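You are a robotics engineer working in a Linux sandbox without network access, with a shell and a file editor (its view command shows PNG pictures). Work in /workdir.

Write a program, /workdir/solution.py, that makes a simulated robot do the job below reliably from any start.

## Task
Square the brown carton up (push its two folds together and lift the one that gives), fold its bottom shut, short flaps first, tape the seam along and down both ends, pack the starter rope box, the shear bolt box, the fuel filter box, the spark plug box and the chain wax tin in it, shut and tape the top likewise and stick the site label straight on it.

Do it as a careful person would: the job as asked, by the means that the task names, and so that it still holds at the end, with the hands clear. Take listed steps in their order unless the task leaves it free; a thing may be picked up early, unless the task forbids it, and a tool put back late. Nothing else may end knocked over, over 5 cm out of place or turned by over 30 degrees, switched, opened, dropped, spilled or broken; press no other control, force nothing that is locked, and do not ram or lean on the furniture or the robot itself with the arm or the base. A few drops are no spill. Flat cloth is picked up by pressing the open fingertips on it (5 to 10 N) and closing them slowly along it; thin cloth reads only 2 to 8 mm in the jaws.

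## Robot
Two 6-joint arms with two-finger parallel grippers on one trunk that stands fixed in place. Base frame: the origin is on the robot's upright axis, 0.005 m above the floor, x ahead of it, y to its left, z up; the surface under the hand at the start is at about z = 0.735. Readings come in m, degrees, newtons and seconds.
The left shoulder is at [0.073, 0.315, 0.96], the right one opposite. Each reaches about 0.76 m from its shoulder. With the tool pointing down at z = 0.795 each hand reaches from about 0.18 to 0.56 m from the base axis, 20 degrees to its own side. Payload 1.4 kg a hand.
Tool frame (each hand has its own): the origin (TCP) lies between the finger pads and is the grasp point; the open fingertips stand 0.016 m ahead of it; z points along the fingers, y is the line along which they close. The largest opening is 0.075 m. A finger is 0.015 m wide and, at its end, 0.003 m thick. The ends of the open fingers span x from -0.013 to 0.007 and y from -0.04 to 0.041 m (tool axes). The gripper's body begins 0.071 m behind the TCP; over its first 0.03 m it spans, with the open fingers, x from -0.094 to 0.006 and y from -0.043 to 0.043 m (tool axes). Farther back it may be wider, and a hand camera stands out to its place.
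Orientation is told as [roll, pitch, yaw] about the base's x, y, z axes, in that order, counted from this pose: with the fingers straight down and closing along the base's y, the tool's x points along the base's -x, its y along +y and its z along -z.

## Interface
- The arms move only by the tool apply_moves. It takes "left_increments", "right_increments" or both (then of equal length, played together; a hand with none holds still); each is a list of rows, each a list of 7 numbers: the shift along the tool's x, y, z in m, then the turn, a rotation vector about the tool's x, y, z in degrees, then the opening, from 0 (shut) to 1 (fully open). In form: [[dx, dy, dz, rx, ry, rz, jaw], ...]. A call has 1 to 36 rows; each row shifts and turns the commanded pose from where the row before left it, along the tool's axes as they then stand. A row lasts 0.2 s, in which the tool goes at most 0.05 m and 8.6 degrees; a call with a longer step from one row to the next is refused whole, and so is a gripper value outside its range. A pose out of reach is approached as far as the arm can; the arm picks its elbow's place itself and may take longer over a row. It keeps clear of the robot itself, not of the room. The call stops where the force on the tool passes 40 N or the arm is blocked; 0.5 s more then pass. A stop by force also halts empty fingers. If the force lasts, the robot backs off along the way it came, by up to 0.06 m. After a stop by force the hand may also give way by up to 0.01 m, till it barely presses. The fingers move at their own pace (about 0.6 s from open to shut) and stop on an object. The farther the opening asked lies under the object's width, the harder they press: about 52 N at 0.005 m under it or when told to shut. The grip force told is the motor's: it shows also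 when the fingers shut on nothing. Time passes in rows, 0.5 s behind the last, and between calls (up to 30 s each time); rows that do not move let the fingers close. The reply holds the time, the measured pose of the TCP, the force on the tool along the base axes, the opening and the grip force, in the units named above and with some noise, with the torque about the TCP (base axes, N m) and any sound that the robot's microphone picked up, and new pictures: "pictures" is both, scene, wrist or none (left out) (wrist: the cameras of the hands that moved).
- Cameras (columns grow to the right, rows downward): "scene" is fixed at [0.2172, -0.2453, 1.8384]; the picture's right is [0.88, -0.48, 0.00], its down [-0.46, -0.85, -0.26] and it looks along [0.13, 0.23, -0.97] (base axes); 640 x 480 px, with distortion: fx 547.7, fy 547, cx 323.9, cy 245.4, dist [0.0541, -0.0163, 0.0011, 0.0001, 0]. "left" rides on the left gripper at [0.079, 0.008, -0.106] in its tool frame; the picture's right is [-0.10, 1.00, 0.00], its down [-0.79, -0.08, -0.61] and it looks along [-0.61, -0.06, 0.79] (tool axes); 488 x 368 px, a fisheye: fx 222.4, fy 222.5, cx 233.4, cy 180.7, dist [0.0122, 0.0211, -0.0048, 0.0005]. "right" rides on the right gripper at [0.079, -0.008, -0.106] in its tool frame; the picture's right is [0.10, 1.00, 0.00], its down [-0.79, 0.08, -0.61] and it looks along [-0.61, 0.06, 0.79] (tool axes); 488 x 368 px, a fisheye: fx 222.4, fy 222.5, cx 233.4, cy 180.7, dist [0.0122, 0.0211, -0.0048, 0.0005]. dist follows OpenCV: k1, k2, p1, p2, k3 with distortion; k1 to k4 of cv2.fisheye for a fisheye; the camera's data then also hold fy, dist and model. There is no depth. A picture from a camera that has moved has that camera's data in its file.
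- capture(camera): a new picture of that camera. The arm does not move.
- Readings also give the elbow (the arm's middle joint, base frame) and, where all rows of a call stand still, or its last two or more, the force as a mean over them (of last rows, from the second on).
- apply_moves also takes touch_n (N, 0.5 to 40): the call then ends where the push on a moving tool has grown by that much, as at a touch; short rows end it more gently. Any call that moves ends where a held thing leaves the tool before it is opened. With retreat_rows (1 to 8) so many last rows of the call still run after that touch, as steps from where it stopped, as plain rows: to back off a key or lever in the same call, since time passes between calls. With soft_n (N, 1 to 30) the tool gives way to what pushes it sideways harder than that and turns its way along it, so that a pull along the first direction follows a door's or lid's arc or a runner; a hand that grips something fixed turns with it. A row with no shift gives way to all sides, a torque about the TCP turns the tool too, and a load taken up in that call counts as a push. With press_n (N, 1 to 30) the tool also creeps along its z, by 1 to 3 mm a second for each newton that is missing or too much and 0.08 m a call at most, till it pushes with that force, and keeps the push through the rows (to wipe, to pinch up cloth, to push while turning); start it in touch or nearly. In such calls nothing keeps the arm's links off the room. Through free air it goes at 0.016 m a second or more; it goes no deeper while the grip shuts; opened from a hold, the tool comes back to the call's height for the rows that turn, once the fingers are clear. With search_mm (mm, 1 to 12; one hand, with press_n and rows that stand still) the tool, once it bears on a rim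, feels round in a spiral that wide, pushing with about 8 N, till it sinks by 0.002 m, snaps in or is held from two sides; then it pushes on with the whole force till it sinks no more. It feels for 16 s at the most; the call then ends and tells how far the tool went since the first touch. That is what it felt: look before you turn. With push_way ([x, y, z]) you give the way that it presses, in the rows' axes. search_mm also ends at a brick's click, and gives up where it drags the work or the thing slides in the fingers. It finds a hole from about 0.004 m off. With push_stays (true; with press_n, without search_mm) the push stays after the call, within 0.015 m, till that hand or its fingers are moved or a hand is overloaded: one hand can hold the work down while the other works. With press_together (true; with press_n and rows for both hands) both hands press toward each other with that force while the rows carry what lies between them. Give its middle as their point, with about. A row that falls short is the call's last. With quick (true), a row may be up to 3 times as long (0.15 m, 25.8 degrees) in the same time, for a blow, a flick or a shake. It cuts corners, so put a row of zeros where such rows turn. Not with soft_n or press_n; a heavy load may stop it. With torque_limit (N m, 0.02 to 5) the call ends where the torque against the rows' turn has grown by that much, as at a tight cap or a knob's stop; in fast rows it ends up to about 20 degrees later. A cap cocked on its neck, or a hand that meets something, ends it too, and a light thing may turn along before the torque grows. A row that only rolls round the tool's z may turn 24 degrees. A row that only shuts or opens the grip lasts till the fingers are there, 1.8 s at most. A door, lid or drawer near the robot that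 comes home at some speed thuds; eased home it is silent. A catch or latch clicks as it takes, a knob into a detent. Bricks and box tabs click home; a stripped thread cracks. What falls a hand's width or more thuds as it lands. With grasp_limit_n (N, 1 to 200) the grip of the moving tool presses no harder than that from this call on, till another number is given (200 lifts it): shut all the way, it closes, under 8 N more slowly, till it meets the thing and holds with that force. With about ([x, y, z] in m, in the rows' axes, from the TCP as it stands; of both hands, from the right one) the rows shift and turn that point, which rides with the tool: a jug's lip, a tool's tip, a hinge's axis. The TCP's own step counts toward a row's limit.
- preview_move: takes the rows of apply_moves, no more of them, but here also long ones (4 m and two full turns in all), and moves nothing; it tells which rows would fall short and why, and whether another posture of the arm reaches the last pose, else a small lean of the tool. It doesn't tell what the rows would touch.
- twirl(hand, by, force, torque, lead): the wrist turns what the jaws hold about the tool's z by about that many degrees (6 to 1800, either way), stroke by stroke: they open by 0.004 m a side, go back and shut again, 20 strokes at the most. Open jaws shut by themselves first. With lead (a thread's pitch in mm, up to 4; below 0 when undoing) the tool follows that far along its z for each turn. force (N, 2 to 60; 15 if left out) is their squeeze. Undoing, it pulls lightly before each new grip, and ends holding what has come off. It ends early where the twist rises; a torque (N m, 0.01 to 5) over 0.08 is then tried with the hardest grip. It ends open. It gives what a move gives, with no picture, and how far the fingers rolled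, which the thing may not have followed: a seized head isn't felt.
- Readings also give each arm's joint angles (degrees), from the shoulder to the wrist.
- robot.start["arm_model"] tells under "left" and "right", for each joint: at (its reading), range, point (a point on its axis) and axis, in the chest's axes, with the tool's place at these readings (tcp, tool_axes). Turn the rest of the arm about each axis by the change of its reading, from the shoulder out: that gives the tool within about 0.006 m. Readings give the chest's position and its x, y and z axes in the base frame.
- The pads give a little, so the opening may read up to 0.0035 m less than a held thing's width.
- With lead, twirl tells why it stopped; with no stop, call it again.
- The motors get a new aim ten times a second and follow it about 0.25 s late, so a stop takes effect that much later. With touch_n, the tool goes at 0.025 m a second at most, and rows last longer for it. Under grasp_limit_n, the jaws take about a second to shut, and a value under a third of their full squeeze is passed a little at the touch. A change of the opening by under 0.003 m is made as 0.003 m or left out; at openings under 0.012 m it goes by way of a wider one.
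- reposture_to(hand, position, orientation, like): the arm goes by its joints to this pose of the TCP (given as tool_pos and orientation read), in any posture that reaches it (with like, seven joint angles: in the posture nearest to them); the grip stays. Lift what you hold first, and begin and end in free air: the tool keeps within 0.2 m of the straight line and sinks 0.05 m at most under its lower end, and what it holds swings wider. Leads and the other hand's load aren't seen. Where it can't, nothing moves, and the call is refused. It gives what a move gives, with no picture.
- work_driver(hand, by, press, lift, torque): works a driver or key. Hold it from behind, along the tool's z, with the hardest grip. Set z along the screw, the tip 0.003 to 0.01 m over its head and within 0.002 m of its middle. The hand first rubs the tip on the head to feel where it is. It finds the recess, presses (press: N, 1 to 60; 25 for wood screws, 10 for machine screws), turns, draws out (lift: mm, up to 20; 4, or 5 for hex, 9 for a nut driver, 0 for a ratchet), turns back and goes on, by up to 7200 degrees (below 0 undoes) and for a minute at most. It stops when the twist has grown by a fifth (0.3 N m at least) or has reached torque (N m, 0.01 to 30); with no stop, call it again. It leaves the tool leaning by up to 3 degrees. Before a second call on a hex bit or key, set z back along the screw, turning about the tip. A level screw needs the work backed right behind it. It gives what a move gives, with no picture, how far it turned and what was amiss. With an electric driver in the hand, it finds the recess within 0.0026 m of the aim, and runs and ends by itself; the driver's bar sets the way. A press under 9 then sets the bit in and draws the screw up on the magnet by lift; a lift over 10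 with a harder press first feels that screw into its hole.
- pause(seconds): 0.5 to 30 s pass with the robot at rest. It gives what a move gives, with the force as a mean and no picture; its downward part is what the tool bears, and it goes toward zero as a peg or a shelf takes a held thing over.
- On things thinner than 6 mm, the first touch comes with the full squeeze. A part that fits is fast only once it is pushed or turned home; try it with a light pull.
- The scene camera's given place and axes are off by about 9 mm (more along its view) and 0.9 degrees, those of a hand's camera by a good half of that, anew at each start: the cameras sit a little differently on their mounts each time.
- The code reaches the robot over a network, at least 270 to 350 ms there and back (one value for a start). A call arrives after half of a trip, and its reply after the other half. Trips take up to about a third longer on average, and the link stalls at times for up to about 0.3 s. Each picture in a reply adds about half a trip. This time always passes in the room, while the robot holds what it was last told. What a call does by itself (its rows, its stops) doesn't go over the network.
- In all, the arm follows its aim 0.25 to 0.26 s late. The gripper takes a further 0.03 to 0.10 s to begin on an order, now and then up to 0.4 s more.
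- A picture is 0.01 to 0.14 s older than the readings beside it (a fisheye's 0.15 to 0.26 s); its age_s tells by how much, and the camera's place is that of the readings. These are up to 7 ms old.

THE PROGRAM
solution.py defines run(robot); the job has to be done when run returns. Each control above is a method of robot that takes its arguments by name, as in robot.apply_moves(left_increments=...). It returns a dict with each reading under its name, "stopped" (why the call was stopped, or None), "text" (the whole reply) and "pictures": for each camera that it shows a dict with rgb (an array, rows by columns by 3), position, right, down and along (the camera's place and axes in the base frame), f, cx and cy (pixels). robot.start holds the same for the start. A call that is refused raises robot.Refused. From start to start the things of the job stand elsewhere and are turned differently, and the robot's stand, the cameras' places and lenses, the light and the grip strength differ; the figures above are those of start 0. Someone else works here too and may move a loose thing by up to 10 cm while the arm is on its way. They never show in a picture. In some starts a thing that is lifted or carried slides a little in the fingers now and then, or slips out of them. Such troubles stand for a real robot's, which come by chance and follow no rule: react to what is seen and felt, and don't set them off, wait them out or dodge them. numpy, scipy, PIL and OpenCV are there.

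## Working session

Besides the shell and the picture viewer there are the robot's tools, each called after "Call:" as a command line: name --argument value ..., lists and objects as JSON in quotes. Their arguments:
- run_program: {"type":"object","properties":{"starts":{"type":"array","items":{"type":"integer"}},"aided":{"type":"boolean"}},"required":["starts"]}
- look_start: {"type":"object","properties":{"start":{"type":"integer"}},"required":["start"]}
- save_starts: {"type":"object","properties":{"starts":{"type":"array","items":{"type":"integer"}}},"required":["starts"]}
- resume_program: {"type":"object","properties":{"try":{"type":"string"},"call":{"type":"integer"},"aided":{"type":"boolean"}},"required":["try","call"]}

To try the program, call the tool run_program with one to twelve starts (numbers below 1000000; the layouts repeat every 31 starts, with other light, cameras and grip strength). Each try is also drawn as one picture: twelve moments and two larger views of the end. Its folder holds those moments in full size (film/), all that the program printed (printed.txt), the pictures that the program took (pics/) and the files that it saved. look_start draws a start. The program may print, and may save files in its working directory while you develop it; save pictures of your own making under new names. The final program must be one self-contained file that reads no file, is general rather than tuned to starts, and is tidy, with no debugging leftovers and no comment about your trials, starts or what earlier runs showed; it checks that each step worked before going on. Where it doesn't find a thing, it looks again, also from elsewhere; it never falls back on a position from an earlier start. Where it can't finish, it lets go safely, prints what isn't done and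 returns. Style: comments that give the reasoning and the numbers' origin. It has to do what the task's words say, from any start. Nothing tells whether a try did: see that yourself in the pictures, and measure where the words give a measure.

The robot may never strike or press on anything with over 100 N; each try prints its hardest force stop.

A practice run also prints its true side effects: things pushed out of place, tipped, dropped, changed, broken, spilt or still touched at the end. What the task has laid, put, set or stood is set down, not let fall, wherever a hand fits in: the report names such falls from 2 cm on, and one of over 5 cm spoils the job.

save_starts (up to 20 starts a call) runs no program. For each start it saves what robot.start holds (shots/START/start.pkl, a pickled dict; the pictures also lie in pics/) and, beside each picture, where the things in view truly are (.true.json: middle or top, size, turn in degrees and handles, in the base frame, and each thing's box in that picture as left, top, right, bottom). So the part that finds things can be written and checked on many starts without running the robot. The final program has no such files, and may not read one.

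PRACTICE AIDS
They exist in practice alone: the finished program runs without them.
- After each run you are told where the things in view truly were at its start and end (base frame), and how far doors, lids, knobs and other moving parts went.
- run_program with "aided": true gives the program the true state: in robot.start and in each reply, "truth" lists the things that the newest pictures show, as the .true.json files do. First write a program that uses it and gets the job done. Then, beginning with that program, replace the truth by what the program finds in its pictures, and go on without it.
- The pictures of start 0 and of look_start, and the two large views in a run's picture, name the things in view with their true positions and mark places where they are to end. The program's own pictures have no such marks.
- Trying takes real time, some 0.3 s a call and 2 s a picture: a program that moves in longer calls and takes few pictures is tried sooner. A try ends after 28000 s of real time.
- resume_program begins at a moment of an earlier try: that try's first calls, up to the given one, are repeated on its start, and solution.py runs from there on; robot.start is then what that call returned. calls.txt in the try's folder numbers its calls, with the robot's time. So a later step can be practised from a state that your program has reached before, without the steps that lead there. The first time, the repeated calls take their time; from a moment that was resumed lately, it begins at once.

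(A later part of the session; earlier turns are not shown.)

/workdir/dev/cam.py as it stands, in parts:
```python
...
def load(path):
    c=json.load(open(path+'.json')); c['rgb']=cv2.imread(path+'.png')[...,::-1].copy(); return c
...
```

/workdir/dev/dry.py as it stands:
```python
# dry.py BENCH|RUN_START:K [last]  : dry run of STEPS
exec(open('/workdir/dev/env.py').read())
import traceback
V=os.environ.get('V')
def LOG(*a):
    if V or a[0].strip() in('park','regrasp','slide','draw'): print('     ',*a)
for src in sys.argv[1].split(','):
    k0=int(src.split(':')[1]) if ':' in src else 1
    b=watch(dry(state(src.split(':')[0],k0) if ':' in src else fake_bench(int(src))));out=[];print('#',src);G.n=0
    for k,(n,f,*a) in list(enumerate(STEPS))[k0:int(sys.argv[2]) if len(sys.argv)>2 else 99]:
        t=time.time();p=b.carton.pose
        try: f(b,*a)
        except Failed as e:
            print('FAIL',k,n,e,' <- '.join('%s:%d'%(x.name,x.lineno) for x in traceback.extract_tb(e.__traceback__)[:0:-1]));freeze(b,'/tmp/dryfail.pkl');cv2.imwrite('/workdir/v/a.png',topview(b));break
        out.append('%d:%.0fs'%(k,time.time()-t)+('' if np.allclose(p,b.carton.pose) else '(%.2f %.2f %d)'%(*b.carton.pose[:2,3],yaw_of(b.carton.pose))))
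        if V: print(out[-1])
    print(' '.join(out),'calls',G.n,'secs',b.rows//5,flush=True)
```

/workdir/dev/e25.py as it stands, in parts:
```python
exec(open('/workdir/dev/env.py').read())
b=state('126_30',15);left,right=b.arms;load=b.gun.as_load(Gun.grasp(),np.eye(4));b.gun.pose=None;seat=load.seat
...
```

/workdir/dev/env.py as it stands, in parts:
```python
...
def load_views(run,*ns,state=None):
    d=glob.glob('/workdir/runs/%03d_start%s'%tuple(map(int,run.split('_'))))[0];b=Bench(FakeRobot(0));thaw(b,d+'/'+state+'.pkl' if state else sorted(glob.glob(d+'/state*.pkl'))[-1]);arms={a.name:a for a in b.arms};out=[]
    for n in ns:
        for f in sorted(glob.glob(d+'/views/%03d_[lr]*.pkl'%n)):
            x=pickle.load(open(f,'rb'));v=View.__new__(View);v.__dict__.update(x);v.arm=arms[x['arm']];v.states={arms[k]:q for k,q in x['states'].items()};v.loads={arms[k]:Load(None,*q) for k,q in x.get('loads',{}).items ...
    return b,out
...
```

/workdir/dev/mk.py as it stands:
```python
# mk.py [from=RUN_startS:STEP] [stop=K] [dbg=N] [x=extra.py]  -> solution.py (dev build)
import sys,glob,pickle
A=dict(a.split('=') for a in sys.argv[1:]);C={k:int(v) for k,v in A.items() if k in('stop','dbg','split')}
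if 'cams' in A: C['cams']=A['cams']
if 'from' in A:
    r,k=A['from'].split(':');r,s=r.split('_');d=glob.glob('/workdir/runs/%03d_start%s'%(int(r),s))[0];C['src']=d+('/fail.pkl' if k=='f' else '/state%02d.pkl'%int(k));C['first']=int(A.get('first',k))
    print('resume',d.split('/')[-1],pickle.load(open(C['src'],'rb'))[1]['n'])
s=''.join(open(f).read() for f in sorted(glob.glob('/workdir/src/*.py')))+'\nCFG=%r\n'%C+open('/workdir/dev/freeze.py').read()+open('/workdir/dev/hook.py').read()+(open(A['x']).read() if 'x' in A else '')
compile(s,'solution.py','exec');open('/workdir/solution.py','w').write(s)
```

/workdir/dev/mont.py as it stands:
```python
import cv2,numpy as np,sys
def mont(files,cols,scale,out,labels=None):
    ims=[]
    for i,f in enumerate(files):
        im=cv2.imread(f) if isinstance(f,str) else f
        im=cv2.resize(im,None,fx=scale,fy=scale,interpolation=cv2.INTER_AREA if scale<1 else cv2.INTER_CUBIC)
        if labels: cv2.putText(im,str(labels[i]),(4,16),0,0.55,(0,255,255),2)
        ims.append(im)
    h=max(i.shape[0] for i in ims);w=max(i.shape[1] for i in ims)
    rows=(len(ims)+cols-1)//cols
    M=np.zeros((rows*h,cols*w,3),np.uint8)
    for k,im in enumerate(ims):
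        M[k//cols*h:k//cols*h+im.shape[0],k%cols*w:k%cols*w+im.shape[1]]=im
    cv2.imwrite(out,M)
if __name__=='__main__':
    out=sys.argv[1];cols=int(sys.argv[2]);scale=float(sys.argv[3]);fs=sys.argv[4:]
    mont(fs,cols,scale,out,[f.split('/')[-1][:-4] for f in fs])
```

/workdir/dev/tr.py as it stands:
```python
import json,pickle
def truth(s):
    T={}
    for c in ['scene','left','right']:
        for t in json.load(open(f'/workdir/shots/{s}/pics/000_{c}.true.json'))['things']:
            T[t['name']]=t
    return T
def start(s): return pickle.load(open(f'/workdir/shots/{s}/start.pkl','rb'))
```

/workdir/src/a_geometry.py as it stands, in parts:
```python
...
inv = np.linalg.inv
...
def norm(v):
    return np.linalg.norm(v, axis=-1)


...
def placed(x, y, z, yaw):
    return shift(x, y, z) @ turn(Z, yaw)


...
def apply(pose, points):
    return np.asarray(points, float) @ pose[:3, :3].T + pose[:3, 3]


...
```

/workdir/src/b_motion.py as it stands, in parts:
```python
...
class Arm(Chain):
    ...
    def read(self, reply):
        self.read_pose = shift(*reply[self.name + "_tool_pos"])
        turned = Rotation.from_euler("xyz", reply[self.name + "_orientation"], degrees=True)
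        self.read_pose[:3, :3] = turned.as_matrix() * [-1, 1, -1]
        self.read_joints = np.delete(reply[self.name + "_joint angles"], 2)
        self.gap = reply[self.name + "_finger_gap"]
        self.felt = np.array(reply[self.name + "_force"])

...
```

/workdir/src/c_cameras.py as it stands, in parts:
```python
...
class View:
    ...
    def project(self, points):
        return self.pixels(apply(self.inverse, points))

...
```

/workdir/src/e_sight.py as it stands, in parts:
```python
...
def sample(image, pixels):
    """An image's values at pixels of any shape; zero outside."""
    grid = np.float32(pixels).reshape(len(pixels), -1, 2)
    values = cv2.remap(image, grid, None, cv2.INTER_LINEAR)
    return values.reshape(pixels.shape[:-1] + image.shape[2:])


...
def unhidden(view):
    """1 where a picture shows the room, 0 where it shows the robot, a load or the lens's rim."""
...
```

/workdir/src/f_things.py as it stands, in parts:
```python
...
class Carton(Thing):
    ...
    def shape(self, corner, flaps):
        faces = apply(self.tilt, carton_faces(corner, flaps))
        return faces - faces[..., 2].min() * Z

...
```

```bash
cd /workdir && grep -v "fit #\|astride\|pinched" runs/140_start75/log.txt | cut -c1-170
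```

```text
== 10 pack the fuel filter box #217 t=0 cpu=1
  spot [0.48  0.075] -102 0.008 
  spot [0.472 0.07 ] -102 0.008 here
  park spark plug box
  take spark plug box |l e[-2 -1 -2] 1d F[-5  0  0] g25
  down |l e[ 2 -1  2] 0d F[ 2 -1  2] g25
  regrasp fuel filter box
  take fuel filter box |l e[-2  1 -4] 0d F[-1 -1  0] g39
  down |l e[ 1 -2  1] 0d F[-1 -1  1] g39
  take fuel filter box |l e[ 1  1 -2] 0d F[2 0 2] g38
  gauge #255 fuel filter box [-1.671  3.101  0.503] 1 192.1 False
  down |l e[13 -6 15] 3d F[0 0 3] g38
  down again |l e[11 -5 14] 3d F[ 0 -2  2] g38
rope[ 5 43 16] y-1 t3; bolt[-4 40 43] y-2 t3; filter[ 14 -45  24] y1 t4; -0.6867037
== 11 pack the spark plug box #259 t=817 cpu=6
  spot [0.472 0.07 ] -101 0.008 here
  take spark plug box |l e[-1 -2 -3] 0d F[ 1 -1  2] g25
  gauge #269 spark plug box [-0.948 -0.379  1.254] 0.9737 160.1 False
  down |l e[ 4 -2  5] 1d F[-2  1  2] g25
rope[ 4 47 16] y1 t3; bolt[-5 44 43] y2 t3; filter[ 10 -52  24] y-1 t4; plug[ 4 -4 18] y0 t3; 0.56321675
== 12 pack the chain wax tin #272 t=854 cpu=9
  spot [ 0.46  -0.125] -90 0.015 
  spot [ 0.451 -0.115] -86 0.015 here
  take chain wax tin |r e[-2  0  1] 0d F[0 0 2] g52
  gauge #290 chain wax tin [1.255 0.707 0.087] 1 196.5 False
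  down |r e[-2  0  2] 0d F[3 2 0] g52
rope[ 4 46 16] y1 t3; bolt[-5 43 43] y2 t3; filter[ 10 -52  24] y-1 t4; plug[ 4 -4 18] y0 t3; wax[-11 -14  54] y-37 t18; 0.73523813
== 13 fold the top's short flaps #293 t=925 cpu=18
  spot [ 0.452 -0.115] -88 0.01301 here
  folded |l e[-4  0 -9] 1d F[0 0 4] g36 |r e[-3 -1  1] 0d F[0 2 1] g48 lbf=90 ltf=95 lw=92 brown=[0.537, -0.116] -88
  stands -0.9680466
  folded |l e[-1  0 -2] 1d F[0 1 0] g75 |r e[2 0 0] 1d F[-1  1  7] g36 lbf=90 ltf=55 lw=92 rtf=85 brown=[0.537, -0.117] -88
  stands -0.8447477
  folded |l e[-3  8 -2] 2d F[-4  0  1] g0 |r e[-1 -6  1] 1d F[-3  2  2] g0 bbf=90 lbf=90 ltf=158 lw=92 rbf=89 rtf=153 brown=[0.537, -0.117] -88
== END #314 t=1006
```

```bash
cd /workdir && ls runs/139_start64/film; python3 - <<'E'
import cv2,glob,pickle,numpy as np
f=cv2.imread('/workdir/runs/139_start64/film.png');print(f.shape)
im=pickle.load(open('/workdir/runs/139_start64/views/140_left.pkl','rb'))['rgb'][::-1,::-1,::-1]
a=cv2.resize(np.ascontiguousarray(im[140:340,130:380]),None,fx=2.4,fy=2.4,interpolation=cv2.INTER_CUBIC)
b=f[-480:];b=cv2.resize(b,(960,b.shape[0]*960//b.shape[1]));b=np.pad(b,((0,480-b.shape[0]),(0,0),(0,0)))
cv2.imwrite('/workdir/v/a.png',np.hstack([a,b]))
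E
```

```text
00_377s.png
01_377s.png
02_398s.png
03_398s.png
04_398s.png
05_424s.png
06_424s.png
07_447s.png
08_447s.png
09_447s.png
10_461s.png
11_461s.png
(1000, 1280, 3)
```

View /workdir/v/a.png

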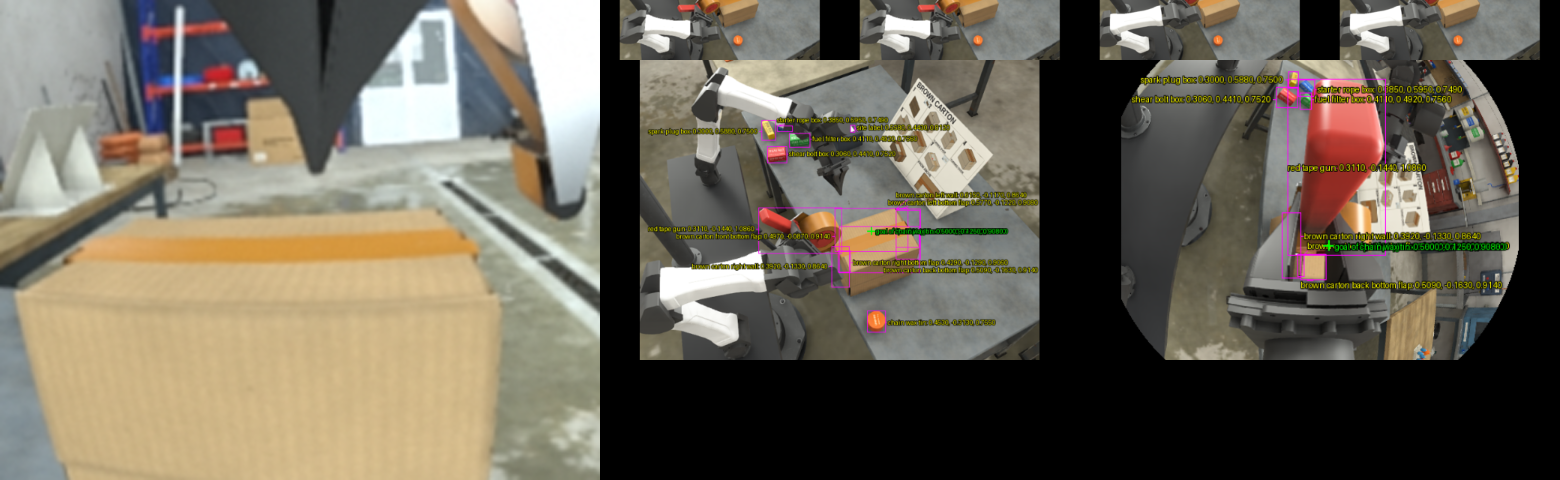

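```bash
cd /workdir && cat dev/x_ends.py; cat > dev/ends.py <<'E'
# ends.py '13[37]' : both end walls, rectified from views taken while packing -> v/a.png
import sys;exec(open('/workdir/dev/env.py').read())
import re
ims=[];lab=[]
for d in sorted(glob.glob('/workdir/runs/%s_start*'%sys.argv[1])):
    run='%d_%s'%(int(d[14:17]),d.split('start')[1]);L=open(d+'/log.txt').read()
    if '== 9' not in L: continue
    S=L[L.index('== 5'):L.index('== 6')];S=S[S.rindex(' shut ('):];rips=''.join(re.findall(r'\w (\d) (?:False|True) \|r',S))[:-2]
    best={}
    for m in re.finditer(r'fit #(\d+) carton  \[(.*?)\] \[ *(-?\d+)',L[L.index('== 8'):].split('== 14')[0]):
        b,V=load_views(run,int(m.group(1)),state='state05');P=placed(*map(float,m.group(2).split()),0,float(m.group(3)))
        for v in V:
            e=(inv(P)@v.pose)[:3,3];s=np.sign(e[0]);w=e-[s*.114,0,.04]
            px=v.project(apply(P,np.stack([np.full((100,140),s*.114),*np.meshgrid(np.linspace(-.07,.07,140)*s,np.linspace(.095,-.005,100))],-1)))
            sc=w[0]*s/norm(w)**2*sample(unhidden(v),px[30:,30:110]).mean()**4
            if sc>best.get(s,(0,))[0]: best[s]=sc,sample(v.rgb,px)[...,::-1]
    ims.append(np.hstack([best.get(s,(0,np.zeros((100,140,3),np.uint8)))[1] for s in (-1,1)]));lab.append(run[4:]+' '+rips+'=%d'%sum(map(int,rips)))
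mont(ims,5,1,'/workdir/v/a.png',lab)
E
python3 dev/ends.py '13[037]'
```

```text
def persist(step,b,*a):
    with contextlib.suppress(Failed): step(b,*a)
def extra(b):
    t=ahead(b.carton.top)
    peek(b,b.left,apply(t,[-.114,0,-.02]),[(y,p,d) for y in(-45,-55,-62) for p in(40,30,50,20) for d in(.25,.2)])
    peek(b,b.left,apply(t,[.114,0,-.02]),[(y,p,d) for y in(-130,-120,-112) for p in(30,20,40,10,0) for d in(.25,.2)])
```

View /workdir/v/a.png

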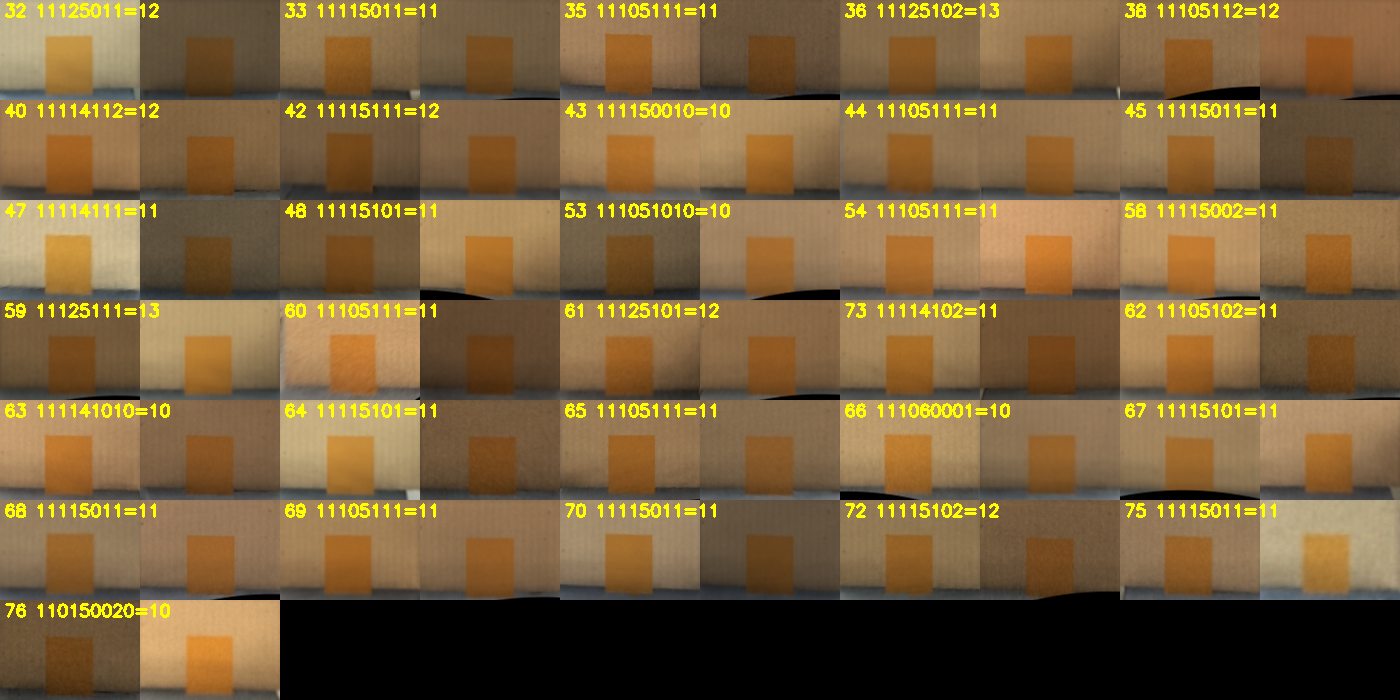

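```bash
cd /workdir && timeout 550 python3 dev/dry.py 13,24 2>&1 | tail -12; python3 dev/mk.py dbg=0
```

```text
        park spark plug box
        park starter rope box
        park spark plug box
        draw shear bolt box
        regrasp fuel filter box
1:1s(0.49 -0.20 -84) 2:28s(0.44 -0.07 -102) 3:3s 4:4s(0.48 -0.15 -179) 5:1s 6:1s 7:9s(0.48 -0.12 162) 8:8s(0.46 -0.00 -102) 9:3s 10:5s(0.48 0.08 -101) 11:2s 12:8s(0.48 -0.07 -71) 13:3s 14:4s(0.50 -0.10 -173) 15:1s 16:1s 17:2s 18:1s 19:0s calls 264 secs 917
# 24
        slide [ 0.    -0.025  0.   ]
        park fuel filter box
        slide [0. 0. 0.]
        park spark plug box
1:8s(0.52 -0.01 -79) 2:13s(0.44 -0.02 -78) 3:3s 4:5s(0.50 -0.10 -173) 5:1s 6:2s 7:15s(0.50 -0.02 -156) 8:6s(0.46 0.02 -84) 9:4s 10:7s(0.46 0.08 -101) 11:2s 12:5s(0.46 -0.07 -71) 13:2s 14:5s(0.50 -0.08 -167) 15:1s 16:1s 17:2s 18:1s 19:0s calls 251 secs 895
```

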